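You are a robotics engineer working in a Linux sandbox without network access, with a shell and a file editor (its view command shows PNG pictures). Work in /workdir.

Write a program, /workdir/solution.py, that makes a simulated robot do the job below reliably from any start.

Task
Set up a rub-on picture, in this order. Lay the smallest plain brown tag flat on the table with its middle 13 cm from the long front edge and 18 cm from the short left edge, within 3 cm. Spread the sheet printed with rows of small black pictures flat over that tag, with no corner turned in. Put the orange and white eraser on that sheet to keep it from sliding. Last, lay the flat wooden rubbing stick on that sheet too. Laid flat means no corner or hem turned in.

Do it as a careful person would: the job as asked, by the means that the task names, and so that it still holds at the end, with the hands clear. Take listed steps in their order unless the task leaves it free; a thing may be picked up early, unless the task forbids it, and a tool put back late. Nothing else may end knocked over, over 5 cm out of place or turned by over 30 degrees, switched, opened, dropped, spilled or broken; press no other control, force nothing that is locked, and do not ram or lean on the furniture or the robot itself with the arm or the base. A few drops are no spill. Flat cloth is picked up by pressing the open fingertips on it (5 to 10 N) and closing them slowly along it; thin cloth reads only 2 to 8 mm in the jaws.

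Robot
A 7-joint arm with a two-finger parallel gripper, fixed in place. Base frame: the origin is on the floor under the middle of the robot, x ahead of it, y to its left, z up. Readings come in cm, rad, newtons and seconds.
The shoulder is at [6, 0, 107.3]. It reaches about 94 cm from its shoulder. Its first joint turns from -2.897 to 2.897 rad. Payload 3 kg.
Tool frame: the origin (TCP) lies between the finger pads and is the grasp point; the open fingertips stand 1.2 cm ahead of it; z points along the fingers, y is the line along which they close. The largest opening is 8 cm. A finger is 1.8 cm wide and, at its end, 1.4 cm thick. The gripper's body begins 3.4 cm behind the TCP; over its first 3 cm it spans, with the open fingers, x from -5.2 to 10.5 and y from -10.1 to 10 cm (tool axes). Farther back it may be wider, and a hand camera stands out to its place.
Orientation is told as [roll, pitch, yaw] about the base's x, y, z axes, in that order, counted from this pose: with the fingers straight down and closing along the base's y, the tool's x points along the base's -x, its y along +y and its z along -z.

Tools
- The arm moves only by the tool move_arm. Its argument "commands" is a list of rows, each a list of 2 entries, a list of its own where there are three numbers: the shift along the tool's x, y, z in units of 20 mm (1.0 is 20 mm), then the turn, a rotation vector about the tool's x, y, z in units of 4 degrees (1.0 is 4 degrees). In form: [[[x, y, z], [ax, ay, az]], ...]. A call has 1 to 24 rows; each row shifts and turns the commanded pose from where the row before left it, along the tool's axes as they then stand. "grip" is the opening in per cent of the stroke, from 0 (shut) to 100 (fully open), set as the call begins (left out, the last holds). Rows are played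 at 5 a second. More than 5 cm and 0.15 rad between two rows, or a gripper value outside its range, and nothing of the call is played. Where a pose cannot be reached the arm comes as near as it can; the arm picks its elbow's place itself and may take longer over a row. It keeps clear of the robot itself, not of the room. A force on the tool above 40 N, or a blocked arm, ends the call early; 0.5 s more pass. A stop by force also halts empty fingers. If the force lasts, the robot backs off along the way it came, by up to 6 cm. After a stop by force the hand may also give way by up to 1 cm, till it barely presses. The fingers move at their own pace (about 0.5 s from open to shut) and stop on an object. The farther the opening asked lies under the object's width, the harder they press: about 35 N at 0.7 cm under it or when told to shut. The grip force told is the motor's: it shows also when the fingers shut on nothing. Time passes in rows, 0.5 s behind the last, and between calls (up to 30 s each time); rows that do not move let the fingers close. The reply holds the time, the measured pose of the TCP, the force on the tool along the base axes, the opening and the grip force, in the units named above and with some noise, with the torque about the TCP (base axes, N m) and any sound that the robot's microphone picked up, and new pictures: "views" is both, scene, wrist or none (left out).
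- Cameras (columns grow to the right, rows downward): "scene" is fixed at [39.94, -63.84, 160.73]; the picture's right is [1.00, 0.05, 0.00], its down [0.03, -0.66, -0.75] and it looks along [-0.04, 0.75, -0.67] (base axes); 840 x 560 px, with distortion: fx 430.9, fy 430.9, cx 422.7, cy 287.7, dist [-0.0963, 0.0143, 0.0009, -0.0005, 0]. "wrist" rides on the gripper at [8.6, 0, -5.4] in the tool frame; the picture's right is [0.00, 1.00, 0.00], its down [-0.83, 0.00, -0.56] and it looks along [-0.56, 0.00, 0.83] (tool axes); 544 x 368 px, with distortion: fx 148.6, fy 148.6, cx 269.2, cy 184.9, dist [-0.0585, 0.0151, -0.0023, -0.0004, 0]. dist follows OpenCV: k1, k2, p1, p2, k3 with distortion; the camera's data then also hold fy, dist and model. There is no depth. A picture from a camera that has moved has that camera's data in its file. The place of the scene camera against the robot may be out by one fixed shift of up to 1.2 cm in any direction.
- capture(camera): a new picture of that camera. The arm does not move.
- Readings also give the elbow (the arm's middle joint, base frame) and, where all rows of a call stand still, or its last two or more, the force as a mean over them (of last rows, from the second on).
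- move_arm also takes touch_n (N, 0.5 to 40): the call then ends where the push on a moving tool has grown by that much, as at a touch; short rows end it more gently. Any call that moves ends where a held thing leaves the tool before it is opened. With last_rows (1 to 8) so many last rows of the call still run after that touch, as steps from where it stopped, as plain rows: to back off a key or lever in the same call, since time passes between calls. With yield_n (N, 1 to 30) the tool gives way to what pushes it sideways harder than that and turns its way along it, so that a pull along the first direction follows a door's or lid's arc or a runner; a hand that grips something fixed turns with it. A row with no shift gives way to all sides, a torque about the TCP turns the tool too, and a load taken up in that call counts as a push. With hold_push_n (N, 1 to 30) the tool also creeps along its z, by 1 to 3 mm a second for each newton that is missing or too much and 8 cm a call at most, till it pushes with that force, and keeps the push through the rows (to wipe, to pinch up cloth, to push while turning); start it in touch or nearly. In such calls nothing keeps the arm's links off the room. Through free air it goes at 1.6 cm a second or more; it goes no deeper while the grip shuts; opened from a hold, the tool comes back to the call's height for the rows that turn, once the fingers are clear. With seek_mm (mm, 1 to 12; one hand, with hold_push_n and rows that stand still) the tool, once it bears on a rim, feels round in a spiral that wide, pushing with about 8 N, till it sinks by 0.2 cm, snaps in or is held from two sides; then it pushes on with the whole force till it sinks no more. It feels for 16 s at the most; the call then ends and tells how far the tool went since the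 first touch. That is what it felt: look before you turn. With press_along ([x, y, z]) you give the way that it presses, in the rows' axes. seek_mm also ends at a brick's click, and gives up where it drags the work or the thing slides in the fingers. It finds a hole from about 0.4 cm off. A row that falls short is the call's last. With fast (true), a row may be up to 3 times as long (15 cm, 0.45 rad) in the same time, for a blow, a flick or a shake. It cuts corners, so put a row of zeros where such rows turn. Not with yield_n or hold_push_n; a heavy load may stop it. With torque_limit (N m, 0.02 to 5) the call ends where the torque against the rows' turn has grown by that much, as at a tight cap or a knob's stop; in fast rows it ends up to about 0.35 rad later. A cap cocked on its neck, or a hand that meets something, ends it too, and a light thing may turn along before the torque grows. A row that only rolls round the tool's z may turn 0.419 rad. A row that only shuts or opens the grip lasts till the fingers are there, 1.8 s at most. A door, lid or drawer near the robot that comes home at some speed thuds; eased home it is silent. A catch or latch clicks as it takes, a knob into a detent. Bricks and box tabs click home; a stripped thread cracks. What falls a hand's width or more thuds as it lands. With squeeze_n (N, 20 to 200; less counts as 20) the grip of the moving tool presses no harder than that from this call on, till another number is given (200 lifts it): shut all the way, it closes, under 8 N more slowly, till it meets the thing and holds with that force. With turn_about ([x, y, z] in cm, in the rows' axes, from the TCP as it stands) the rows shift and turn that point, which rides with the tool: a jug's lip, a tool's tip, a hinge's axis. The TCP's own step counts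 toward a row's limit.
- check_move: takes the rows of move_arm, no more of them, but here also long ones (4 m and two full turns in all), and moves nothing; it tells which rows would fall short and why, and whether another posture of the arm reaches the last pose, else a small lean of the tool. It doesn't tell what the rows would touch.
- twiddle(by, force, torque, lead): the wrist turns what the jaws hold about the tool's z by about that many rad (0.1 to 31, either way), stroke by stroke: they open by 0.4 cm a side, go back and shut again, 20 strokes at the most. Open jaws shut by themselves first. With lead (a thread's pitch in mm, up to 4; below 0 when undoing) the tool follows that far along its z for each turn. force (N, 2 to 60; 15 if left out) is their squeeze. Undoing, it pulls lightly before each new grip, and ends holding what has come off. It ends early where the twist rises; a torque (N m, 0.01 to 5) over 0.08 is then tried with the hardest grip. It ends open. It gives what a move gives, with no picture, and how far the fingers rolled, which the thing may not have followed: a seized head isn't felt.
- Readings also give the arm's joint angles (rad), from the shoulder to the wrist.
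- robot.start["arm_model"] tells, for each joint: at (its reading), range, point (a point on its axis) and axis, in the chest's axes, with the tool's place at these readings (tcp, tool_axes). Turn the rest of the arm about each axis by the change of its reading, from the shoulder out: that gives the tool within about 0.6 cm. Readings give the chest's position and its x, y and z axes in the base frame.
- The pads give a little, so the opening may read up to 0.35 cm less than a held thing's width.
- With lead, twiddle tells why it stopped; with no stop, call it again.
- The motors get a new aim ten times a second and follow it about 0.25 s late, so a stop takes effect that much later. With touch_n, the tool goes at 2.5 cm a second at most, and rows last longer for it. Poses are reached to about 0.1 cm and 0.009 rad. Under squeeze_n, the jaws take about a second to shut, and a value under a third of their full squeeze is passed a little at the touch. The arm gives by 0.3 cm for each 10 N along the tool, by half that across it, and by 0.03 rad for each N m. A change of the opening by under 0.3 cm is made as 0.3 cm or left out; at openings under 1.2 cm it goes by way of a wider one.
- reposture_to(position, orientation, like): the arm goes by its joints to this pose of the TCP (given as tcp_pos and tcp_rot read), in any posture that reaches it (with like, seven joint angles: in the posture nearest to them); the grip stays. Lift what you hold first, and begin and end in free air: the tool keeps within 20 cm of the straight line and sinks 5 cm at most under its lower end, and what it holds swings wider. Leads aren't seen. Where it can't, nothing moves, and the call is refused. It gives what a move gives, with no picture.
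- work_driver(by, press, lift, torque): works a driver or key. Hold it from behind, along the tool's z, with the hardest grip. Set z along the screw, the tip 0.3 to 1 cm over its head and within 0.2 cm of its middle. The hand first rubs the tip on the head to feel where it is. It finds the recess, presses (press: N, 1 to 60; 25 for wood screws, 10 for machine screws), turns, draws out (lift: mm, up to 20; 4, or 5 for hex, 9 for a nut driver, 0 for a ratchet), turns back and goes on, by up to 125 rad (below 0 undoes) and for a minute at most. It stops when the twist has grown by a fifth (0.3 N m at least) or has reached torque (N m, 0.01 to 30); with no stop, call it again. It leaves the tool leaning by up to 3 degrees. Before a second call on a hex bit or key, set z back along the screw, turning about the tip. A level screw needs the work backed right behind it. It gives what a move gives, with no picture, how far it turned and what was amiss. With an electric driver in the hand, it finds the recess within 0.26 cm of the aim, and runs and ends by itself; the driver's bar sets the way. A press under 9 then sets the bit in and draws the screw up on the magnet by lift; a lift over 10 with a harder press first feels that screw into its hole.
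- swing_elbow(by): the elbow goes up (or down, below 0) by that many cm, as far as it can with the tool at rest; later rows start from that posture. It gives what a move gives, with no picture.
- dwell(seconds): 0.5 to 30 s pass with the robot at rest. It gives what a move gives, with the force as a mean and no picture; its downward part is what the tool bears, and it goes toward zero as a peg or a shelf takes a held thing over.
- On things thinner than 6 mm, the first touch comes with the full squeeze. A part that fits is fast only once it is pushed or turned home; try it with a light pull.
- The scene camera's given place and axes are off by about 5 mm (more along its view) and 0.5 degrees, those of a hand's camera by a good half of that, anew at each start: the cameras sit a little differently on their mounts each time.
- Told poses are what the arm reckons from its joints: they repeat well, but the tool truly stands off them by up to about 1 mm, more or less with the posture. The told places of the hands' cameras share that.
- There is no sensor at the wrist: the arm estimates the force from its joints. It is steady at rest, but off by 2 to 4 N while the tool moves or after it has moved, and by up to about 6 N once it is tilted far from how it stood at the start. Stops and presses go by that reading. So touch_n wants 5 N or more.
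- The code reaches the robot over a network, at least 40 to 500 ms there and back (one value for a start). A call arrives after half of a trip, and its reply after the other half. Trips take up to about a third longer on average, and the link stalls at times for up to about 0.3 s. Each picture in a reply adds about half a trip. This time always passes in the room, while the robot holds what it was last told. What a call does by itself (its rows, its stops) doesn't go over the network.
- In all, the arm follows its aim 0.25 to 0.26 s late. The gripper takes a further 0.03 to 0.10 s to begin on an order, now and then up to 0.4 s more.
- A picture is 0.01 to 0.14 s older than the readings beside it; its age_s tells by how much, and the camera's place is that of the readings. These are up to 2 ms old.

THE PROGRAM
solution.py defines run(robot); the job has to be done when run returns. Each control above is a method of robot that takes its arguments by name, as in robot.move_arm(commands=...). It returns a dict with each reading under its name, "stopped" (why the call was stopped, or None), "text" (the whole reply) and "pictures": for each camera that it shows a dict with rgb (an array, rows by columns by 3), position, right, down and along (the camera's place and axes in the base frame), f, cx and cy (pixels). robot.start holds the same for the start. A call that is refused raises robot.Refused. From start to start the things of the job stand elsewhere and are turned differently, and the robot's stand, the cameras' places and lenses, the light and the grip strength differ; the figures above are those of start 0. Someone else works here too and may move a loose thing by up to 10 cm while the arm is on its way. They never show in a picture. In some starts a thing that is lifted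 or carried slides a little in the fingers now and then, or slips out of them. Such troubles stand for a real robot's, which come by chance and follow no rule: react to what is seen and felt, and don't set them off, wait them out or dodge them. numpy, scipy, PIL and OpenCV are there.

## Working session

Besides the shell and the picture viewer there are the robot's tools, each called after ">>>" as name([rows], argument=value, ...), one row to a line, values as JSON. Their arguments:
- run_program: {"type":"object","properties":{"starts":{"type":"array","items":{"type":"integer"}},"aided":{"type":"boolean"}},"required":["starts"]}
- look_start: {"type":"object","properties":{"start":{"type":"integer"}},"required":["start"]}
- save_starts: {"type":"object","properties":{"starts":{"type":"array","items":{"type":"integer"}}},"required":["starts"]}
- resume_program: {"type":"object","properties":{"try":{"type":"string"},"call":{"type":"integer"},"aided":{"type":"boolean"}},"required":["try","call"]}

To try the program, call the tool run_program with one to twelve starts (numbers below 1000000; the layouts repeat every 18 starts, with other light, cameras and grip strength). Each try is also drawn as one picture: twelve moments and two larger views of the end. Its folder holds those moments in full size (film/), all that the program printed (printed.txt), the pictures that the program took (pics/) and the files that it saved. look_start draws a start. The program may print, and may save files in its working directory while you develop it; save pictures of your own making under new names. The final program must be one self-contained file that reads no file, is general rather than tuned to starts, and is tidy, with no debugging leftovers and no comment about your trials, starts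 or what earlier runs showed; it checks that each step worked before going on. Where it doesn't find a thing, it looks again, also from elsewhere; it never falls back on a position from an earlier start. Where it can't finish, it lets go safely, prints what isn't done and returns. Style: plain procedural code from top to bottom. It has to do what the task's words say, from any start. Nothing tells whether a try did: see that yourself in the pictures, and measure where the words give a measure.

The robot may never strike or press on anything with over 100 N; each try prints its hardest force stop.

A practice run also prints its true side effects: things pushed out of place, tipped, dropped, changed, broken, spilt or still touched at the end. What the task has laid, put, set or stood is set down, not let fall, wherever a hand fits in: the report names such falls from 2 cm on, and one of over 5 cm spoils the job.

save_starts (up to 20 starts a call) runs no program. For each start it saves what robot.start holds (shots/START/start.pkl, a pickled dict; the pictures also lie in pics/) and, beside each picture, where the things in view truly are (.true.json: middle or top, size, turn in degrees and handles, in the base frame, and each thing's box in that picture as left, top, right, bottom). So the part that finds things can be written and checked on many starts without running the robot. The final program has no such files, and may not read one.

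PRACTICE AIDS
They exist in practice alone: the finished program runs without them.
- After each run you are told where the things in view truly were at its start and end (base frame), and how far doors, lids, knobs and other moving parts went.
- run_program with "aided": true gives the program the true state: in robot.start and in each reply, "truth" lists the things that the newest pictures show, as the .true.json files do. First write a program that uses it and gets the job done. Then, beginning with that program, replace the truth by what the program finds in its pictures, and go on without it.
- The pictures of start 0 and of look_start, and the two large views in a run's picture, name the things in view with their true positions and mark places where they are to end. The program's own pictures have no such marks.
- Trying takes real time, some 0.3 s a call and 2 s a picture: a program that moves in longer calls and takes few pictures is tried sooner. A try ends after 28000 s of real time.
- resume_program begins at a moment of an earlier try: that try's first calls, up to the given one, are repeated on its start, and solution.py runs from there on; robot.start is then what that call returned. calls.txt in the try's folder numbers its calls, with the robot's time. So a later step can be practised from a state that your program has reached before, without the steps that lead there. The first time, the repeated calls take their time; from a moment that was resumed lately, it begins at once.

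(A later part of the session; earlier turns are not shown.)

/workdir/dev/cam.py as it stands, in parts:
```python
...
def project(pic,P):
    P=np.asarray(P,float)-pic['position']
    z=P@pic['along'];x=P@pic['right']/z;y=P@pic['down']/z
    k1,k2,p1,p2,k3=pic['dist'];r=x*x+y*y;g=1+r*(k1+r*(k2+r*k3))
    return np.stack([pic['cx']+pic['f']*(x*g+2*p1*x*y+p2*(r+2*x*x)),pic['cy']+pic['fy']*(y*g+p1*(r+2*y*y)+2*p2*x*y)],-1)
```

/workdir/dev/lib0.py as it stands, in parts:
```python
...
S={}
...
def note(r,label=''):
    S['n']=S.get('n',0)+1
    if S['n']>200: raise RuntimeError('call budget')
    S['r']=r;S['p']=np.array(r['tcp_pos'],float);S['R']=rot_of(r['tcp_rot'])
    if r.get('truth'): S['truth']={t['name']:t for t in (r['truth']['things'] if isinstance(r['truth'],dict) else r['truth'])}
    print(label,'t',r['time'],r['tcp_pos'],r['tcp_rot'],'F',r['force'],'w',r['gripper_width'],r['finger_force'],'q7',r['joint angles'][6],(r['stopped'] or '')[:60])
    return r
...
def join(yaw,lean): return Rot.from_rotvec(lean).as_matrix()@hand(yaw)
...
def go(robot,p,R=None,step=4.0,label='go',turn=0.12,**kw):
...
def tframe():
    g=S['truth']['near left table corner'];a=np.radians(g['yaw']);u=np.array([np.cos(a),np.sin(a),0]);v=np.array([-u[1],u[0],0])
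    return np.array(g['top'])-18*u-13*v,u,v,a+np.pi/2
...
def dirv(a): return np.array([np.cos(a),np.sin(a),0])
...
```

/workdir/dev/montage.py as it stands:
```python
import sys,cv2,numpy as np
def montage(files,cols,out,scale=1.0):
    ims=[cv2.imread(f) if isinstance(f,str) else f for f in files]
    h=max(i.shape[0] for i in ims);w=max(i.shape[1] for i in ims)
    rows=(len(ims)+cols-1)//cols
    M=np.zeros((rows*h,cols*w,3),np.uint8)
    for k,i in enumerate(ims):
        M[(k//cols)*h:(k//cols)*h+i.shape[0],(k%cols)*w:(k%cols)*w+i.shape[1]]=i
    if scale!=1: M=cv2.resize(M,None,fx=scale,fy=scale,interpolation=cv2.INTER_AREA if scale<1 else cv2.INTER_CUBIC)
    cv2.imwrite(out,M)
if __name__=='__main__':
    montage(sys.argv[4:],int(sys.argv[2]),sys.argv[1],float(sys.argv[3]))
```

>>> run_program(starts=[16], aided=true)

```text
start 16: the program ran to its end; ended at 74 s after 41 calls; force stops 0; side effects: rag was pushed out of place; picture: runs/008_start16/film.png
truly, at the start (base frame, cm): small tag middle [42.1, 85.1, 90.1], turned -45.0 degrees; near left table corner top [14.1, 52.3, 90.0], turned -45.0 degrees; rub-on transfer sheet middle [36.1, 36.1, 90.0], its own corners [[24.6, 30.3, 90.1], [37.7, 23.3, 90.0], [47.5, 41.9, 90.0], [34.5, 48.8, 90.1]], 100% lying open; eraser middle [28.6, 52.4, 90.6], turned 75.0 degrees; wooden rubbing stick middle [50.9, 25.5, 93.1], turned -45.0 degrees; sanding block middle [50.9, 25.5, 91.5], turned 45.0 degrees
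truly, at the end (base frame, cm): small tag middle [34.4, 66.6, 90.1], turned -28.0 degrees; near left table corner top [14.1, 52.3, 90.0], turned -45.0 degrees; rub-on transfer sheet middle [36.6, 36.0, 90.0], its own corners [[25.0, 30.4, 90.1], [37.9, 23.2, 90.0], [48.1, 41.6, 90.0], [35.2, 48.7, 90.1]], 100% lying open; eraser middle [33.1, 34.6, 90.6], turned 86.0 degrees; wooden rubbing stick middle [38.1, 39.5, 90.1], turned -45.0 degrees; cotton rag middle [32.5, 56.4, 90.3], its own corners [[23.3, 50.5, 90.1], [42.9, 53.0, 90.1], [42.9, 53.5, 90.3], [23.4, 50.7, 90.3]], 51% lying open; sanding block middle [50.8, 25.4, 91.5], turned 45.0 degrees; white backing paper middle [63.3, 51.7, 90.0], its own corners [[50.6, 49.7, 90.0], [60.9, 39.1, 90.0], [76.0, 53.8, 90.0], [65.6, 64.4, 90.0]], 100% lying open; sponge middle [51.3, 66.8, 91.6]; mister button middle [22.3, 76.7, 103.4], slid to -0.0 (shut 0.0, open 0.7); water mister middle [22.3, 76.7, 96.0], turned -45.0 degrees
truly, parts that move: mister button slides from 0 (shut) to 7 (open) mm: -0 at the start, -0 to -0 on the way, -0 at the end
.004, 0.002, 1.503] F [-1.1, 0.4, 0.2] w 2.14 17.7 q7 -0.593 
    eraser [44.0, 14.0, 1.8] 86.0 1 [91.2, 92.4]
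go t 52.3 [33.16, 34.63, 92.17] [-0.005, 0.004, 1.501] F [-0.3, 0.0, 0.3] w 2.14 17.4 q7 -0.581 
touch t 53.6 [33.17, 34.64, 91.62] [-0.007, -0.005, 1.501] F [-0.6, 0.7, 1.5] w 2.14 18.1 q7 -0.588 stopped in row 4: the force on the tool changed by as much a
    eraser [44.0, 13.9, 0.6] 86.0 0 [90.0, 91.2]
go t 54.3 [33.18, 34.65, 91.74] [0.003, 0.002, 1.501] F [0.3, 0.9, -0.3] w 2.14 17.8 q7 -0.595 
still t 55.7 [33.17, 34.65, 91.73] [0.003, 0.002, 1.501] F [0.2, 0.9, -0.3] w 3.64 0.1 q7 -0.595 
go t 57.2 [33.15, 34.58, 109.94] [0.003, 0.0, 1.501] F [0.3, 0.8, 0.0] w 3.64 0.0 q7 -0.586 
    eraser [44.0, 13.9, 0.6] 86.0 0 [90.0, 91.2]
   SHEET  c [45.4, 17.4, 0.0] [[41.2, 5.2, 0.1], [55.4, 9.3, 0.0], [49.6, 29.5, 0.0], [35.4, 25.4, 0.1]] top 90.1 open 1.0
go t 59.4 [51.01, 25.43, 103.07] [0.0, -0.004, 2.354] F [0.0, 0.1, -0.2] w 4.05 0.0 q7 -1.829 
go t 60.4 [50.89, 25.46, 95.42] [-0.003, 0.005, 2.353] F [-0.6, 0.0, -0.2] w 4.05 0.1 q7 -1.855 
touch t 62.0 [50.88, 25.58, 94.24] [0.0, 0.0, 2.358] F [0.3, -0.2, 1.2] w 4.05 0.1 q7 -1.873 stopped in row 5: the force on the tool changed by as much a
go t 62.7 [50.89, 25.58, 94.24] [0.0, 0.0, 2.358] F [0.5, -0.3, 0.5] w 4.05 0.0 q7 -1.873 
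still t 65.5 [50.88, 25.53, 94.26] [0.0, 0.0, 2.358] F [0.2, 0.3, 0.7] w 0.92 18.2 q7 -1.873 
go t 66.3 [50.84, 25.54, 95.48] [0.0, 0.0, 2.358] F [-1.1, 0.9, -0.2] w 0.92 17.8 q7 -1.864 
    wooden rubbing stick [63.0, 20.1, 4.3] -45.0 0 [94.2, 94.4]
go t 67.8 [38.2, 39.64, 95.49] [0.0, 0.002, 2.356] F [-0.6, -0.1, 0.0] w 0.92 18.0 q7 -1.471 
    wooden rubbing stick [44.0, 21.1, 4.3] -45.0 0 [94.2, 94.5]
go t 68.6 [38.19, 39.56, 92.26] [0.0, 0.0, 2.358] F [-0.8, 0.2, -1.0] w 0.92 18.7 q7 -1.487 
touch t 70.0 [38.15, 39.61, 91.35] [0.0, 0.0, 2.35] F [0.7, -0.1, 1.4] w 0.92 18.1 q7 -1.478 stopped in row 4: the force on the tool changed by as much a
    wooden rubbing stick [44.0, 21.1, 0.2] -45.0 0 [90.1, 90.3]
go t 70.8 [38.14, 39.55, 91.46] [0.0, 0.0, 2.358] F [1.3, 0.2, 0.9] w 0.92 18.4 q7 -1.487 
still t 72.1 [38.13, 39.56, 91.46] [0.0, 0.0, 2.358] F [1.2, 0.2, 0.8] w 3.6 0.0 q7 -1.487 
go t 73.7 [38.09, 39.58, 109.99] [-0.002, 0.0, 2.358] F [-0.4, -0.1, -0.7] w 3.6 0.0 q7 -1.461 
    wooden rubbing stick [44.0, 20.9, 0.1] -45.0 1 [90.0, 90.2]
   SHEET  c [45.4, 17.4, 0.0] [[41.2, 5.2, 0.1], [55.4, 9.3, 0.0], [49.6, 29.5, 0.0], [35.5, 25.4, 0.1]] top 90.1 open 1.0
```

```bash
cd /workdir; head -48 runs/008_start16/printed.txt | cut -c1-140; python3 dev/montage.py dev/m.png 4 0.85 $(ls runs/008_start16/pics/*wrist.png | tail -n +2 | head -24)
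```

```text
start t 0.0 [39.39, 16.84, 118.55] [0.0, 0.0, 0.0] F [0.0, 0.0, 0.0] w 7.99 0.1 q7 0.438 
go t 5.4 [34.89, 52.4, 115.21] [0.002, 0.003, 2.857] F [-1.5, 0.0, 0.3] w 0.0 22.2 q7 -1.773 
go t 7.7 [33.25, 65.73, 113.88] [0.005, 0.0, -2.351] F [-0.1, 1.5, 0.7] w 0.0 21.7 q7 -2.683 
go t 9.5 [39.38, 82.41, 104.23] [-0.204, 0.67, -2.433] F [-2.7, -0.1, 1.1] w 0.0 21.4 q7 -2.503 
go t 11.3 [39.54, 82.34, 93.44] [-0.195, 0.677, -2.428] F [-2.2, 0.8, -0.4] w 0.0 21.7 q7 -2.424 
[1.105, 1.063, 0.127, 1.016, -0.473, 0.401, -2.424]
touch t 13.2 [39.4, 82.36, 91.72] [-0.194, 0.675, -2.426] F [-1.0, 0.7, 0.3] w 0.0 21.6 q7 -2.44 stopped in row 7: the force on the tool cha
expected [39.43144469 82.37250282 91.99311681]
    small tag [23.7, 53.0, 0.1] -32.0 0 [90.0, 90.3]
still t 14.6 [39.4, 82.36, 91.71] [-0.194, 0.679, -2.426] F [-1.1, -0.5, 4.8] w 0.0 21.9 q7 -2.435 
    small tag [23.7, 53.0, 0.1] -32.0 0 [90.0, 90.3]
go t 16.8 [38.39, 77.87, 91.73] [-0.194, 0.682, -2.423] F [-0.2, 5.3, 3.7] w 0.0 21.9 q7 -2.342 
    small tag [23.7, 53.0, 0.1] -32.0 0 [90.0, 90.3]
go t 18.9 [38.5, 77.85, 107.29] [-0.192, 0.663, -2.424] F [-1.4, 0.3, 1.0] w 0.0 22.1 q7 -2.473 
    small tag [23.7, 53.0, 0.1] -32.0 0 [90.0, 90.3]
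go t 22.5 [44.62, 74.84, 108.0] [-0.287, -0.091, 2.367] F [-2.0, -0.6, -0.1] w 0.0 21.7 q7 -1.25 
go t 24.7 [44.81, 74.93, 93.43] [-0.286, -0.089, 2.368] F [-0.9, 0.0, 0.1] w 0.0 21.6 q7 -1.255 
[1.08, 1.009, 0.023, 0.941, -0.023, 0.892, -1.255]
touch t 26.7 [44.79, 74.83, 91.93] [-0.286, -0.086, 2.368] F [-0.4, 1.6, 2.6] w 0.0 21.7 q7 -1.251 stopped in row 7: the force on the tool c
expected [44.70359765 74.88521969 91.91677296]
    small tag [23.7, 53.0, 0.1] -32.0 0 [90.0, 90.3]
still t 28.1 [44.79, 74.82, 91.89] [-0.286, -0.086, 2.368] F [-0.6, 1.2, 4.4] w 0.0 21.6 q7 -1.251 
    small tag [23.7, 53.0, 0.1] -32.0 0 [90.0, 90.3]
go t 30.9 [38.78, 69.49, 91.83] [-0.283, -0.082, 2.377] F [0.9, 2.1, 3.8] w 0.0 21.8 q7 -1.199 
    small tag [23.2, 45.4, 0.1] -32.0 0 [90.0, 90.3]
go t 33.6 [32.77, 64.16, 91.85] [-0.284, -0.086, 2.37] F [1.0, 1.0, 4.6] w 0.0 22.2 q7 -1.117 
    small tag [22.7, 38.6, 0.1] -31.0 0 [90.0, 90.3]
go t 36.4 [26.91, 59.03, 91.65] [-0.288, -0.094, 2.363] F [5.2, 5.1, 8.6] w 0.0 21.8 q7 -1.009 
    small tag [22.2, 37.5, 0.1] -28.0 0 [90.0, 90.3]
go t 38.6 [26.69, 58.95, 107.29] [-0.279, -0.087, 2.363] F [-0.9, -0.7, -1.0] w 0.0 22.0 q7 -1.059 
    small tag [22.2, 37.5, 0.1] -28.0 0 [90.0, 90.3]
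go t 42.0 [34.73, 41.76, 109.99] [-0.002, 0.0, 0.789] F [-0.4, 0.8, 1.1] w 4.01 0.1 q7 0.182 
go t 43.8 [27.98, 48.28, 100.04] [-0.004, -0.002, 1.506] F [-0.2, -0.2, -0.4] w 4.01 0.1 q7 -0.356 
go t 44.8 [27.97, 48.32, 92.46] [0.007, 0.004, 1.503] F [0.0, 0.8, 1.0] w 4.01 0.0 q7 -0.363 
touch t 46.3 [27.97, 48.3, 91.28] [0.004, 0.002, 1.494] F [-0.3, 0.2, 1.0] w 4.01 0.6 q7 -0.351 stopped in row 5: the force on the tool chan
go t 47.1 [27.92, 48.3, 91.58] [-0.007, -0.005, 1.502] F [0.1, 0.4, -1.8] w 4.01 0.0 q7 -0.349 
still t 49.4 [27.92, 48.31, 91.61] [-0.007, -0.005, 1.502] F [0.1, 0.4, -1.5] w 2.14 17.5 q7 -0.349 
go t 50.2 [27.95, 48.3, 92.81] [0.004, 0.002, 1.503] F [-0.6, 0.7, -1.4] w 2.14 17.5 q7 -0.36 
    eraser [30.6, 19.9, 1.8] 86.0 1 [91.2, 92.4]
go t 51.6 [33.22, 34.62, 92.85] [0.004, 0.002, 1.503] F [-1.1, 0.4, 0.2] w 2.14 17.7 q7 -0.593 
    eraser [44.0, 14.0, 1.8] 86.0 1 [91.2, 92.4]
go t 52.3 [33.16, 34.63, 92.17] [-0.005, 0.004, 1.501] F [-0.3, 0.0, 0.3] w 2.14 17.4 q7 -0.581 
touch t 53.6 [33.17, 34.64, 91.62] [-0.007, -0.005, 1.501] F [-0.6, 0.7, 1.5] w 2.14 18.1 q7 -0.588 stopped in row 4: the force on the tool 
    eraser [44.0, 13.9, 0.6] 86.0 0 [90.0, 91.2]
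go t 54.3 [33.18, 34.65, 91.74] [0.003, 0.002, 1.501] F [0.3, 0.9, -0.3] w 2.14 17.8 q7 -0.595 
still t 55.7 [33.17, 34.65, 91.73] [0.003, 0.002, 1.501] F [0.2, 0.9, -0.3] w 3.64 0.1 q7 -0.595 
go t 57.2 [33.15, 34.58, 109.94] [0.003, 0.0, 1.501] F [0.3, 0.8, 0.0] w 3.64 0.0 q7 -0.586 
    eraser [44.0, 13.9, 0.6] 86.0 0 [90.0, 91.2]
```

View /workdir/dev/m.png

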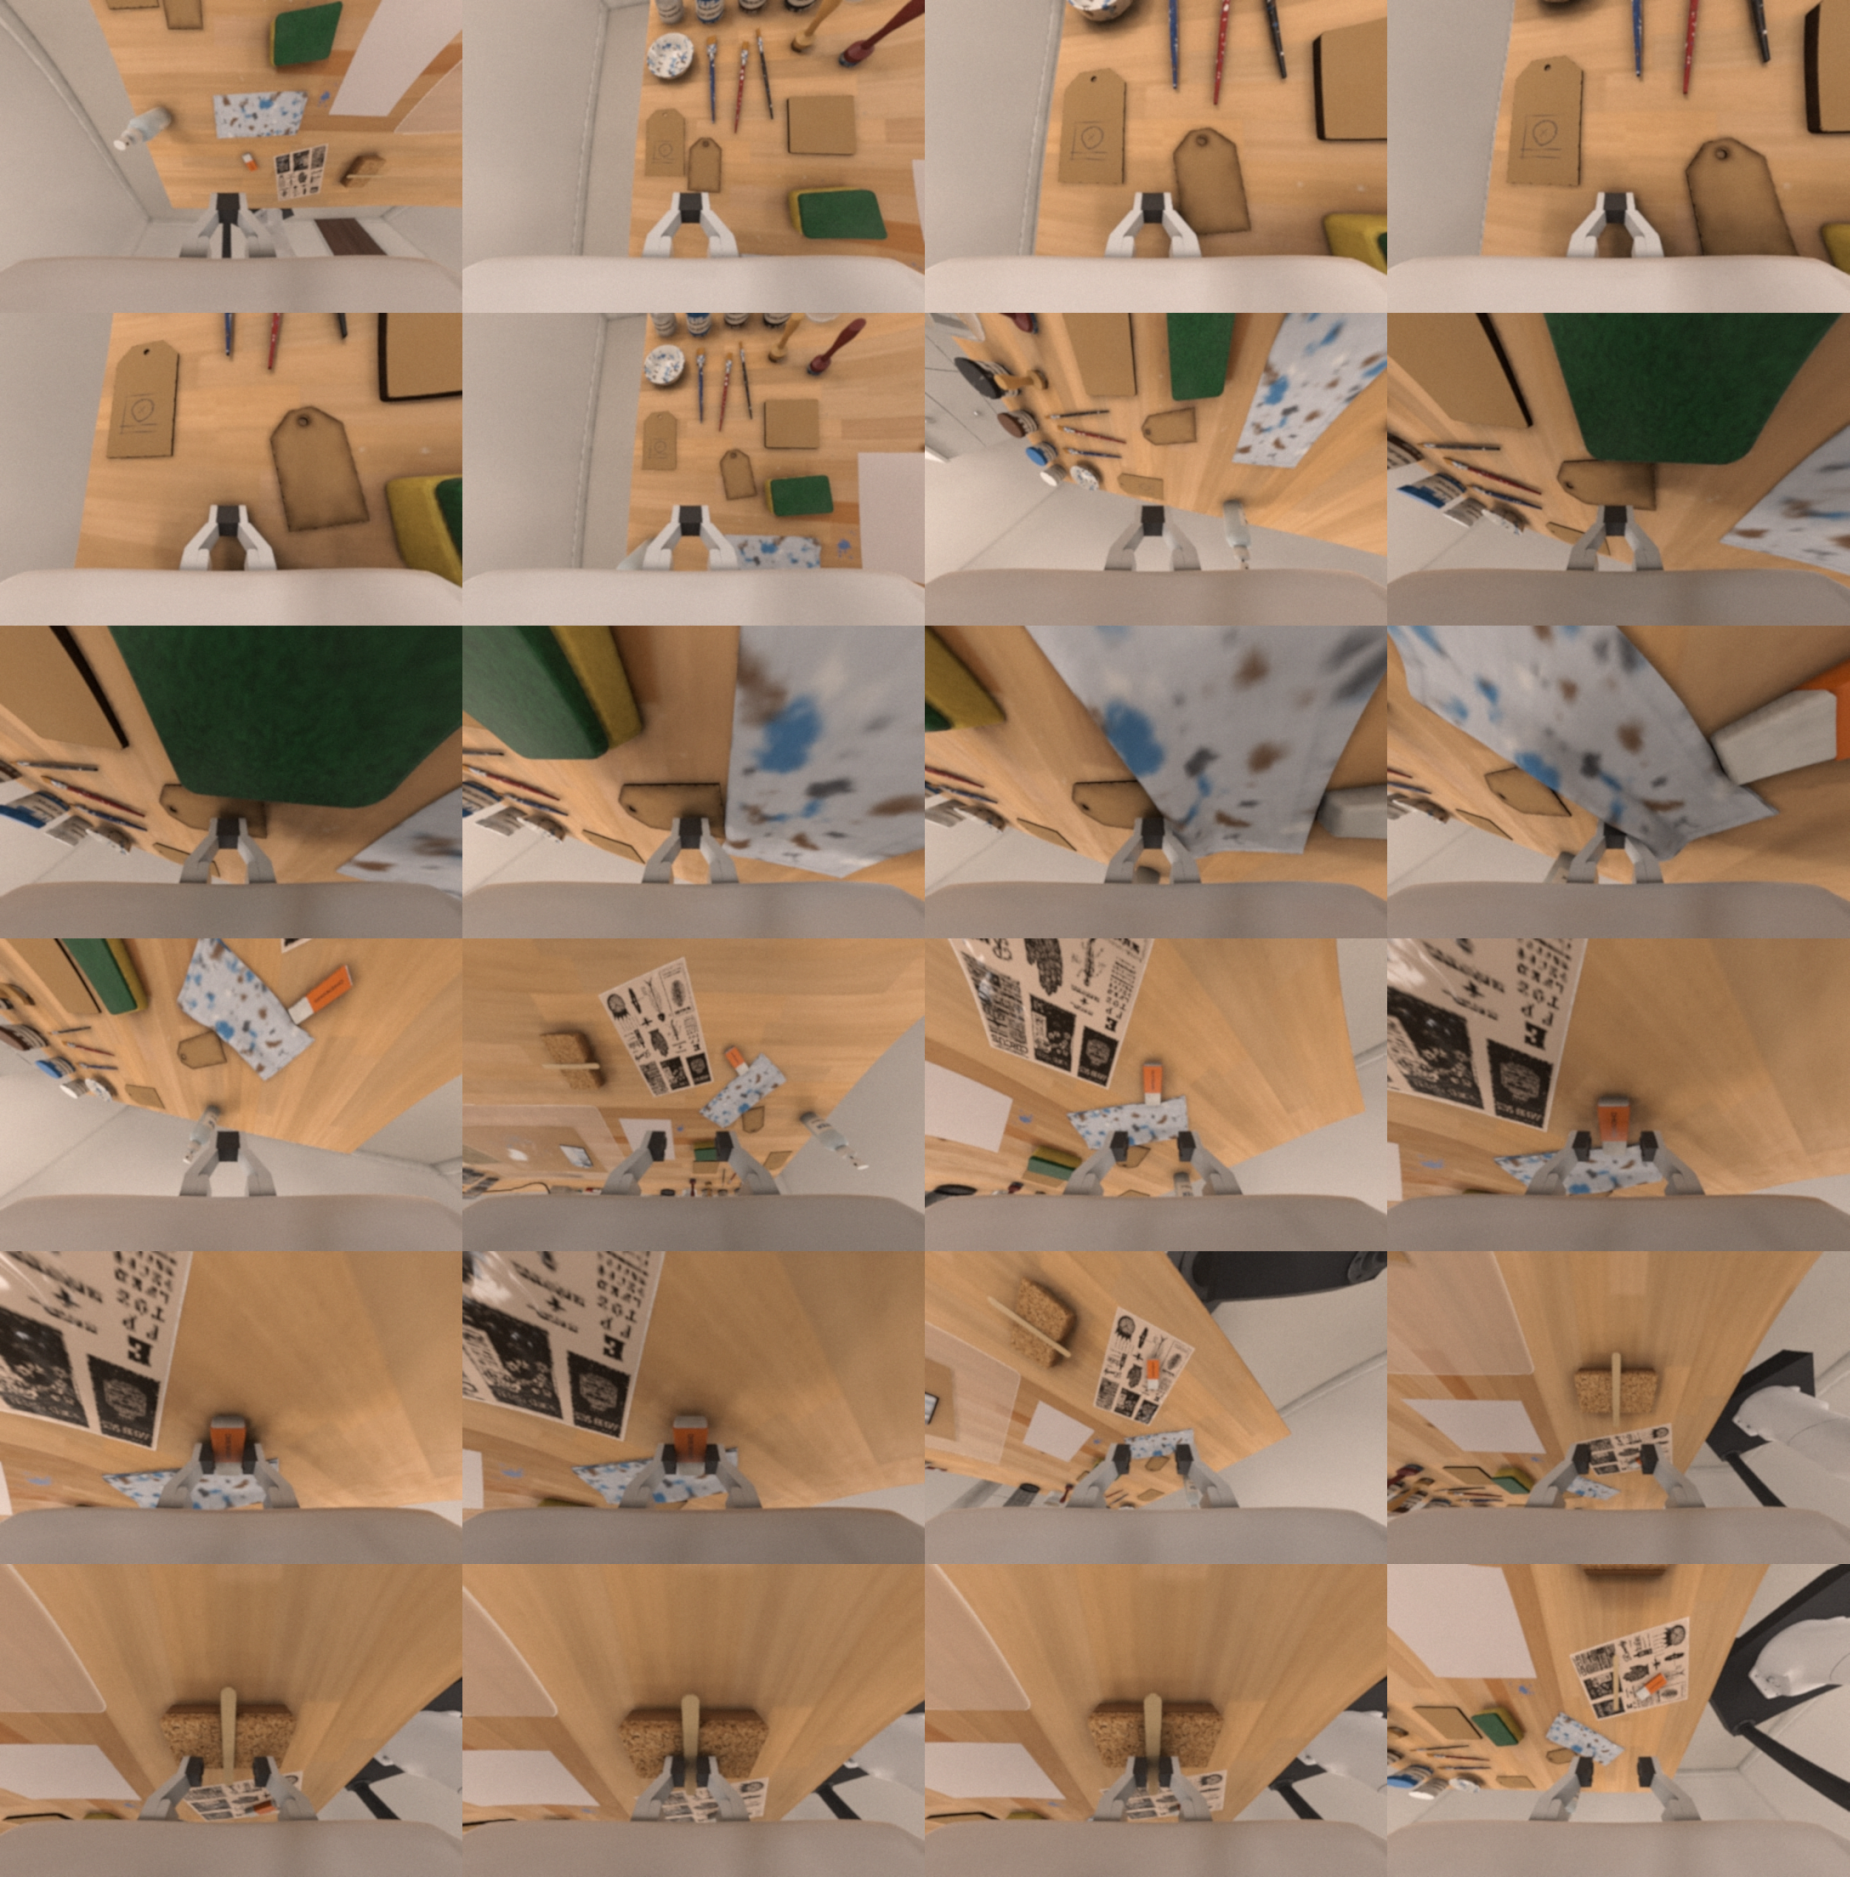

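```bash
cd /workdir; cat > dev/e7.py <<'E'
def peer(robot,cam,out):
    az=np.arctan2(cam[1],cam[0]-6)
    R=join(az+np.pi-.1,np.cross(-Z,dirv(az))*np.radians(30))
    p=cam-R@np.array([8.6,0,-5.4])
    r=np.hypot(p[0]-6,p[1]);p=p+dirv(az)*(np.clip(r,42,82)-r)
    r=go(robot,p,R,views='wrist',step=4.5,turn=.14)
    out.append((r['pictures']['wrist'],S['p'],S['R'],r['gripper_width'],r['truth']))
def run(robot):
    note(robot.start,'start');S['frame']=tframe()
    C,u,v,yv=tframe()
    out=[(robot.start['pictures']['wrist'],S['p'],S['R'],8.0,robot.start['truth'])]
    for az in(80,45,10):
        peer(robot,np.array([6,0,133.])+52*dirv(np.radians(az)),out)
    for a,b in((62,18),(62,44),(40,44),(20,56),(0,46),(19,36),(-2,22),(18,14),(40,18)):
        peer(robot,C+a*u+b*v+32*Z,out)
    pickle.dump(out,open('survey.pkl','wb'))
E
cat dev/lib0.py dev/e7.py | sed 's/^    print(label.*$/    pass/' > solution.py
```

```text
(no output)
```

>>> run_program(starts=[1,5,7,11,13,14], aided=true)

```text
start 1: the program crashed; ended at 18 s after 8 calls; force stops 0; side effects: none; picture: runs/009_start1/film.png
truly, at the start (base frame, cm): small tag middle [35.3, 69.9, 90.1], turned -45.0 degrees; near left table corner top [14.1, 45.3, 90.0], turned -45.0 degrees; rub-on transfer sheet middle [36.1, 29.0, 90.0], its own corners [[24.6, 23.2, 90.1], [37.7, 16.3, 90.0], [47.5, 34.8, 90.0], [34.4, 41.7, 90.1]], 100% lying open; eraser middle [51.9, 44.5, 90.6], turned -72.0 degrees; wooden rubbing stick middle [50.9, 18.4, 93.1], turned -45.0 degrees; mister button middle [22.2, 69.7, 103.4], slid to -0.0 (shut 0.0, open 0.7); water mister middle [22.2, 69.7, 96.0], turned -45.0 degrees; cotton rag middle [38.1, 53.6, 90.1], its own corners [[27.3, 56.7,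 90.1], [42.2, 43.5, 90.1], [42.6, 43.7, 90.3], [27.6, 56.6, 90.3]], 53% lying open; sponge middle [51.2, 59.8, 91.6]
truly, at the end (base frame, cm): small tag middle [35.3, 69.9, 90.1], turned -45.0 degrees; near left table corner top [14.1, 45.3, 90.0], turned -45.0 degrees; rub-on transfer sheet middle [36.1, 29.0, 90.0], its own corners [[24.6, 23.2, 90.1], [37.7, 16.3, 90.0], [47.5, 34.8, 90.0], [34.4, 41.7, 90.1]], 100% lying open; eraser middle [51.9, 44.5, 90.6], turned -72.0 degrees; sponge middle [51.2, 59.8, 91.6]; cotton rag middle [38.1, 53.6, 90.1], its own corners [[27.3, 56.7, 90.1], [42.2, 43.5, 90.1], [42.6, 43.7, 90.3], [27.6, 56.6, 90.3]], 53% lying open; mister button middle [22.2, 69.7, 103.4], slid to -0.0 (shut 0.0, open 0.7); square board middle [61.1, 69.7, 90.3], turned -45.0 degrees; white backing paper middle [63.2, 44.7, 90.0], its own corners [[50.5, 42.6, 90.0], [60.9, 32.1, 90.0], [75.9, 46.8, 90.0], [65.6, 57.3, 90.0]], 100% lying open; water mister middle [22.2, 69.7, 96.0], turned -45.0 degrees; red felt dauber middle [73.0, 74.5, 93.5], turned -45.0 degrees; blank tag middle [39.2, 86.6, 90.1], turned -42.0 degrees; medium brush middle [57.2, 84.3, 90.4], turned 39.0 degrees; narrow brush middle [62.1, 83.1, 90.4], turned 52.0 degrees; beige felt dauber middle [70.2, 82.3, 93.5], turned -45.0 degrees; wide brush middle [54.6, 89.4, 90.5], turned 48.0 degrees
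truly, parts that move: mister button slides from 0 (shut) to 7 (open) mm: -0 at the start, -0 to -0 on the way, -0 at the end
Traceback (most recent call last):
  File "solution.py", line 79, in run
    peer(robot,C+a*u+b*v+32*Z,out)
    ~~~~^^^^^^^^^^^^^^^^^^^^^^^^^^
  File "solution.py", line 70, in peer
    r=go(robot,p,R,views='wrist',step=4.5,turn=.14)
  File "solution.py", line 37, in go
    if 'touch_n' not in kw and 'hold_push_n' not in kw and np.linalg.norm(S['p']-p)>1: raise RuntimeError('fell short: '+r['text'])
                                                                                       ^^^^^^^^^^^^^^^^^^^^^^^^^^^^^^^^^^^^^^^^^^^^
RuntimeError: fell short: time: 18.1
tcp_pos: [46.33, 55.6, 113.12]
tcp_rot: [-0.059, 0.515, -2.335]
force: [0.5, -1.2, -1.6]
wrist_torque: [0.23, -0.15, 0.19]
gripper_width: 8.01
finger_force: 0.1
joint angles: [2.859, -0.791, -1.599, 1.819, -1.119, 0.942, -2.389]
elbow: [30.01, 1.59, 129.39]
out of reach, approached as far as the arm can: row 2 (row 2: joint 1 at its end (1 is at the shoulder); short by 1.8 cm and 0.017 rad)
joints allow a turn about the tool's z of: [4.363, -1.222]
chest position: [0.01, -0.01, 107.3]
chest axes: [[1.0, 0.0, 0.0], [0.0, 1.0, 0.0002], [0.0, -0.0002, 1.0]]

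start 5: the program ran to its end; ended at 27 s after 13 calls; force stops 0; side effects: none; picture: runs/009_start5/film.png
truly, at the start (base frame, cm): small tag middle [88.3, 29.4, 90.1], turned -90.0 degrees; near left table corner top [52.0, 27.0, 90.0], turned -90.0 degrees; rub-on transfer sheet middle [56.0, 0.0, 90.0], its own corners [[43.8, 4.0, 90.1], [48.1, -10.2, 90.0], [68.2, -4.0, 90.0], [63.9, 10.1, 90.1]], 100% lying open; eraser middle [75.4, -0.2, 90.6], turned -8.0 degrees; wooden rubbing stick middle [59.0, -18.0, 93.1], turned -90.0 degrees; sanding block middle [59.0, -18.0, 91.5], turned 0.0 degrees
truly, at the end (base frame, cm): small tag middle [88.3, 29.4, 90.1], turned -90.0 degrees; near left table corner top [52.0, 27.0, 90.0], turned -90.0 degrees; rub-on transfer sheet middle [56.0, 0.0, 90.0], its own corners [[43.8, 4.0, 90.1], [48.1, -10.2, 90.0], [68.2, -4.0, 90.0], [63.9, 10.1, 90.1]], 100% lying open; eraser middle [75.4, -0.2, 90.6], turned -8.0 degrees; wooden rubbing stick middle [59.0, -18.0, 93.1], turned -90.0 degrees; sanding block middle [59.0, -18.0, 91.5], turned 0.0 degrees; cotton rag middle [74.8, 16.0, 90.1], its own corners [[69.4, 25.7, 90.1], [70.6, 5.9, 90.1], [71.1, 5.8, 90.3], [69.6, 25.5, 90.3]], 53% lying open; mister button middle [75.0, 38.5, 103.4], slid to -0.0 (shut 0.0, open 0.7); sponge middle [88.5, 11.0, 91.6]; white backing paper middle [86.3, -8.2, 90.0], its own corners [[75.9, -0.6, 90.0], [75.7, -15.4, 90.0], [96.8, -15.7, 90.0], [96.9, -0.9, 90.0]], 100% lying open; water mister middle [75.0, 38.5, 96.0], turned -90.0 degrees
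truly, parts that move: mister button slides from 0 (shut) to 7 (open) mm: -0 at the start, -0 to -0 on the way, -0 at the end

start 7: the program ran to its end; ended at 29 s after 13 calls; force stops 0; side effects: none; picture: runs/009_start7/film.png
truly, at the start (base frame, cm): small tag middle [38.9, 79.8, 90.1], turned -45.0 degrees; near left table corner top [14.1, 52.3, 90.0], turned -45.0 degrees; rub-on transfer sheet middle [36.0, 36.1, 90.0], its own corners [[24.6, 30.3, 90.1], [37.7, 23.3, 90.0], [47.5, 41.9, 90.0], [34.4, 48.8, 90.1]], 100% lying open; eraser middle [29.5, 48.0, 90.6], turned 64.0 degrees; wooden rubbing stick middle [50.9, 25.5, 93.1], turned -45.0 degrees; mister button middle [22.2, 76.7, 103.4], slid to -0.0 (shut 0.0, open 0.7); water mister middle [22.2, 76.7, 96.0], turned -45.0 degrees; cotton rag middle [38.1, 60.7, 90.1], its own corners [[27.3, 63.8, 90.1], [42.2, 50.6, 90.1], [42.6, 50.8, 90.3], [27.6, 63.7, 90.3]], 53% lying open
truly, at the end (base frame, cm): small tag middle [38.9, 79.8, 90.1], turned -45.0 degrees; near left table corner top [14.1, 52.3, 90.0], turned -45.0 degrees; rub-on transfer sheet middle [36.0, 36.1, 90.0], its own corners [[24.6, 30.3, 90.1], [37.7, 23.3, 90.0], [47.5, 41.9, 90.0], [34.4, 48.8, 90.1]], 100% lying open; eraser middle [29.5, 48.0, 90.6], turned 64.0 degrees; wooden rubbing stick middle [50.9, 25.5, 93.1], turned -45.0 degrees; sanding block middle [50.9, 25.5, 91.5], turned 45.0 degrees; cotton rag middle [38.1, 60.7, 90.1], its own corners [[27.3, 63.8, 90.1], [42.2, 50.6, 90.1], [42.6, 50.8, 90.3], [27.6, 63.7, 90.3]], 53% lying open; mister button middle [22.2, 76.7, 103.4], slid to -0.0 (shut 0.0, open 0.7); sponge middle [51.2, 66.8, 91.6]; white backing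 paper middle [63.2, 51.8, 90.0], its own corners [[50.5, 49.7, 90.0], [60.9, 39.1, 90.0], [75.9, 53.8, 90.0], [65.6, 64.4, 90.0]], 100% lying open; water mister middle [22.2, 76.7, 96.0], turned -45.0 degrees
truly, parts that move: mister button slides from 0 (shut) to 7 (open) mm: -0 at the start, -0 to -0 on the way, -0 at the end

start 11: the program ran to its end; ended at 29 s after 13 calls; force stops 0; side effects: none; picture: runs/009_start11/film.png
truly, at the start (base frame, cm): small tag middle [38.9, 82.1, 90.1], turned -45.0 degrees; near left table corner top [17.7, 55.9, 90.0], turned -45.0 degrees; rub-on transfer sheet middle [39.6, 39.6, 90.0], its own corners [[28.1, 33.8, 90.1], [41.2, 26.9, 90.0], [51.0, 45.4, 90.0], [38.0, 52.4, 90.1]], 100% lying open; eraser middle [67.3, 43.9, 90.6], turned 121.0 degrees; wooden rubbing stick middle [54.4, 29.0, 93.1], turned -45.0 degrees
truly, at the end (base frame, cm): small tag middle [38.9, 82.1, 90.1], turned -45.0 degrees; near left table corner top [17.7, 55.9, 90.0], turned -45.0 degrees; rub-on transfer sheet middle [39.6, 39.6, 90.0], its own corners [[28.1, 33.8, 90.1], [41.2, 26.9, 90.0], [51.0, 45.4, 90.0], [38.0, 52.4, 90.1]], 100% lying open; eraser middle [67.3, 43.9, 90.6], turned 121.0 degrees; wooden rubbing stick middle [54.4, 29.0, 93.1], turned -45.0 degrees; sanding block middle [54.4, 29.0, 91.5], turned 45.0 degrees; cotton rag middle [41.6, 64.2, 90.1], its own corners [[30.8, 67.3, 90.1], [45.7, 54.1, 90.1], [46.2, 54.4, 90.3], [31.1, 67.3, 90.3]], 53% lying open; mister button middle [25.8, 80.3, 103.4], slid to -0.0 (shut 0.0, open 0.7); sponge middle [54.8, 70.4, 91.6]; white backing paper middle [66.8, 55.3, 90.0], its own corners [[54.1, 53.3, 90.0], [64.4,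 42.7, 90.0], [79.5, 57.4, 90.0], [69.1, 68.0, 90.0]], 100% lying open; water mister middle [25.8, 80.3, 96.0], turned -45.0 degrees
truly, parts that move: mister button slides from 0 (shut) to 7 (open) mm: -0 at the start, -0 to -0 on the way, -0 at the end

start 13: the program ran to its end; ended at 30 s after 13 calls; force stops 0; side effects: none; picture: runs/009_start13/film.png
truly, at the start (base frame, cm): small tag middle [18.2, 61.0, 90.1], turned -45.0 degrees; near left table corner top [14.1, 45.3, 90.0], turned -45.0 degrees; rub-on transfer sheet middle [36.1, 29.0, 90.0], its own corners [[24.6, 23.2, 90.1], [37.7, 16.2, 90.0], [47.5, 34.8, 90.0], [34.5, 41.7, 90.1]], 100% lying open; eraser middle [66.0, 34.9, 90.6], turned 129.0 degrees; wooden rubbing stick middle [50.9, 18.4, 93.1], turned -45.0 degrees; sanding block middle [50.9, 18.4, 91.5], turned 45.0 degrees; white backing paper middle [63.3, 44.7, 90.0], its own corners [[50.6, 42.6, 90.0], [60.9, 32.0, 90.0], [76.0, 46.7, 90.0], [65.6, 57.3, 90.0]], 100% lying open; cotton rag middle [38.1, 53.6, 90.1], its own corners [[27.3, 56.7, 90.1], [42.2, 43.5, 90.1], [42.6, 43.7, 90.3], [27.6, 56.6, 90.3]], 53% lying open
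truly, at the end (base frame, cm): small tag middle [18.2, 61.0, 90.1], turned -45.0 degrees; near left table corner top [14.1, 45.3, 90.0], turned -45.0 degrees; rub-on transfer sheet middle [36.1, 29.0, 90.0], its own corners [[24.6, 23.2, 90.1], [37.7, 16.2, 90.0], [47.5, 34.8, 90.0], [34.5, 41.7, 90.1]], 100% lying open; eraser middle [66.0, 34.9, 90.6], turned 129.0 degrees; wooden rubbing stick middle [50.9, 18.4, 93.1], turned -45.0 degrees; cotton rag middle [38.1, 53.6, 90.1], its own corners [[27.3, 56.7, 90.1], [42.2, 43.5, 90.1], [42.6, 43.7, 90.3], [27.6, 56.6, 90.3]], 53% lying open; sanding block middle [50.9, 18.4, 91.5], turned 45.0 degrees; mister button middle [22.3, 69.6, 103.4], slid to -0.0 (shut 0.0, open 0.7); sponge middle [51.3, 59.8, 91.6]; white backing paper middle [63.3, 44.7, 90.0], its own corners [[50.6, 42.6, 90.0], [60.9, 32.0, 90.0], [76.0, 46.7, 90.0], [65.6, 57.3, 90.0]], 100% lying open; water mister middle [22.3, 69.6, 96.0], turned -45.0 degrees
truly, parts that move: mister button slides from 0 (shut) to 7 (open) mm: -0 at the start, -0 to -0 on the way, -0 at the end

start 14: the program crashed; ended at 19 s after 7 calls; force stops 0; side effects: none; picture: runs/009_start14/film.png
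truly, at the start (base frame, cm): small tag middle [31.5, 83.7, 90.1], turned -45.0 degrees; near left table corner top [14.1, 59.4, 90.0], turned -45.0 degrees; rub-on transfer sheet middle [36.0, 43.1, 90.0], its own corners [[24.6, 37.3, 90.1], [37.7, 30.4, 90.0], [47.5, 49.0, 90.0], [34.4, 55.9, 90.1]], 100% lying open; eraser middle [56.7, 41.3, 90.6], turned -162.0 degrees; wooden rubbing stick middle [50.9, 32.5, 93.1], turned -45.0 degrees
truly, at the end (base frame, cm): small tag middle [31.5, 83.7, 90.1], turned -45.0 degrees; rub-on transfer sheet middle [36.0, 43.1, 90.0], its own corners [[24.6, 37.3, 90.1], [37.7, 30.4, 90.0], [47.5, 49.0, 90.0], [34.4, 55.9, 90.1]], 100% lying open; eraser middle [56.7, 41.3, 90.6], turned -162.0 degrees; wooden rubbing stick middle [50.9, 32.5, 93.1], turned -45.0 degrees; white backing paper middle [63.2, 58.8, 90.0], its own corners [[50.5, 56.8, 90.0], [60.9, 46.2, 90.0], [75.9, 60.9, 90.0], [65.6, 71.5, 90.0]], 100% lying open; sanding block middle [50.9, 32.5, 91.5], turned 45.0 degrees; sponge middle [51.2, 73.9, 91.6]; cotton rag middle [38.1, 67.8, 90.1], its own corners [[27.3, 70.8, 90.1], [42.2, 57.6, 90.1], [42.6, 57.9, 90.3], [27.6, 70.8, 90.3]], 53% lying open; painted tag middle [92.2, 44.9, 90.3], turned -55.0 degrees; square board middle [61.1, 83.8, 90.3], turned -45.0 degrees
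truly, parts that move: mister button slides from 0 (shut) to 7 (open) mm: -0 at the start, -0 to -0 on the way, -0 at the end
Traceback (most recent call last):
  File "solution.py", line 79, in run
    peer(robot,C+a*u+b*v+32*Z,out)
    ~~~~^^^^^^^^^^^^^^^^^^^^^^^^^^
  File "solution.py", line 70, in peer
    r=go(robot,p,R,views='wrist',step=4.5,turn=.14)
  File "solution.py", line 37, in go
    if 'touch_n' not in kw and 'hold_push_n' not in kw and np.linalg.norm(S['p']-p)>1: raise RuntimeError('fell short: '+r['text'])
                                                                                       ^^^^^^^^^^^^^^^^^^^^^^^^^^^^^^^^^^^^^^^^^^^^
RuntimeError: fell short: time: 18.5
tcp_pos: [60.6, 50.16, 113.12]
tcp_rot: [-0.052, 0.524, -2.518]
force: [0.7, 0.5, -0.4]
wrist_torque: [0.18, 0.08, 0.03]
gripper_width: 8.0
finger_force: 0.0
joint angles: [2.857, -1.019, -1.585, 1.581, -1.321, 1.115, -2.419]
elbow: [34.21, 0.31, 123.79]
out of reach, approached as far as the arm can: row 1 (row 1: joint 1 at its end (1 is at the shoulder); short by 0.9 cm and 0.017 rad)
joints allow a turn about the tool's z of: [4.363, -1.222]
chest position: [0.01, 0.01, 107.3]
chest axes: [[1.0, 0.0, 0.0], [0.0, 1.0, 0.0], [0.0, 0.0, 1.0]]
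```

```bash
cd /workdir; cat > dev/data.py <<'E'
import pickle,glob,re,numpy as np,sys
sys.path.insert(0,'/workdir/dev')
def load(f):
    out=pickle.load(open(f,'rb'));T={}
    for o in out:
        for t in o[4]: T[t['name']]=t
    g=T['near left table corner'];a=np.radians(g['yaw']);u=np.array([np.cos(a),np.sin(a),0]);v=np.array([-u[1],u[0],0])
    return out,T,np.array(g['top'])-18*u-13*v,u,v
FILES=sorted(glob.glob('/workdir/runs/*/survey.pkl'))
E
python3 - <<'E'
import sys;sys.path.insert(0,'/workdir/dev')
from data import *;from cam import *;from montage import montage
out,T,C,u,v=load('/workdir/runs/009_start7/survey.pkl')
a,b=np.meshgrid(np.arange(-8,82,.2),np.arange(80,-8,-.2))
P=C+a[...,None]*u+b[...,None]*v
ims=[]
for pic,p,R,w,_ in out[1:]:
    uv=project(pic,P).astype(np.float32)
    ims.append(cv2.remap(pic['rgb'][...,::-1].copy(),uv[...,0],uv[...,1],cv2.INTER_LINEAR))
montage(ims,4,'/workdir/dev/m.png')
for f in FILES:
    out,T,C,u,v=load(f);pic,p,R,w,_=out[3]
    print(f,np.round(R.T@(pic['position']-p),2),np.round(R.T@pic['along'],3),pic['f'],pic['cx'],pic['cy'],pic['dist'],pic['age_s'])
print({k:(np.round([(t.get('centre',t.get('top'))-C)@u,(t.get('centre',t.get('top'))-C)@v],1).tolist(),t.get('size')) for k,t in T.items()})
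E
```

```text
/workdir/runs/009_start11/survey.pkl [ 8.65 -0.01 -5.39] [-0.562 -0.002  0.827] 148.6 269.2 184.9 [-0.0585  0.0151 -0.0023 -0.0004  0.    ] 0.033
/workdir/runs/009_start13/survey.pkl [ 8.66  0.02 -5.36] [-0.563  0.     0.827] 148.6 269.2 184.9 [-0.0585  0.0151 -0.0023 -0.0004  0.    ] 0.018
/workdir/runs/009_start5/survey.pkl [ 8.65 -0.04 -5.34] [-0.564  0.     0.826] 148.6 269.2 184.9 [-0.0585  0.0151 -0.0023 -0.0004  0.    ] 0.131
/workdir/runs/009_start7/survey.pkl [ 8.57 -0.04 -5.4 ] [-0.562 -0.     0.827] 148.6 269.2 184.9 [-0.0585  0.0151 -0.0023 -0.0004  0.    ] 0.023
{'small tag': ([16.1, 50.0], [6.0, 10.0, 0.3]), 'near left table corner': ([18.0, 13.0], [30.0, 22.0]), 'rub-on transfer sheet': ([44.9, 17.0], None), 'eraser': ([31.9, 20.8], [6.2, 2.2, 1.2]), 'wooden rubbing stick': ([63.0, 20.1], [11.4, 1.0, 0.2]), 'mister button': ([6.5, 36.0], None), 'water mister': ([6.5, 36.0], [4.4, 4.4, 12.0]), 'cotton rag': ([29.0, 35.9], None), 'sanding block': ([63.0, 20.1], [11.0, 6.2, 3.0]), 'white backing paper': ([53.1, 47.4], None), 'sponge': ([34.0, 49.5], None), 'painted tag': ([83.5, 58.0], [8.4, 14.9, 0.4]), 'square board': ([34.0, 63.5], [10.0, 10.0, 0.6]), 'red felt dauber': ([38.9, 75.4], [3.2, 3.2, 7.1]), 'medium brush': ([20.8, 71.1], [18.7, 1.2, 0.8]), 'narrow brush': ([25.1, 73.7], [18.7, 0.7, 0.7]), 'blank tag': ([6.5, 60.0], [8.0, 13.5, 0.3]), 'wide brush': ([15.4, 72.9], [18.7, 1.9, 1.0]), 'beige felt dauber': ([31.5, 78.8], [3.2, 3.2, 7.1]), 'mixing dish': ([7.0, 77.1], [9.6, 9.4, 2.5])}
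```

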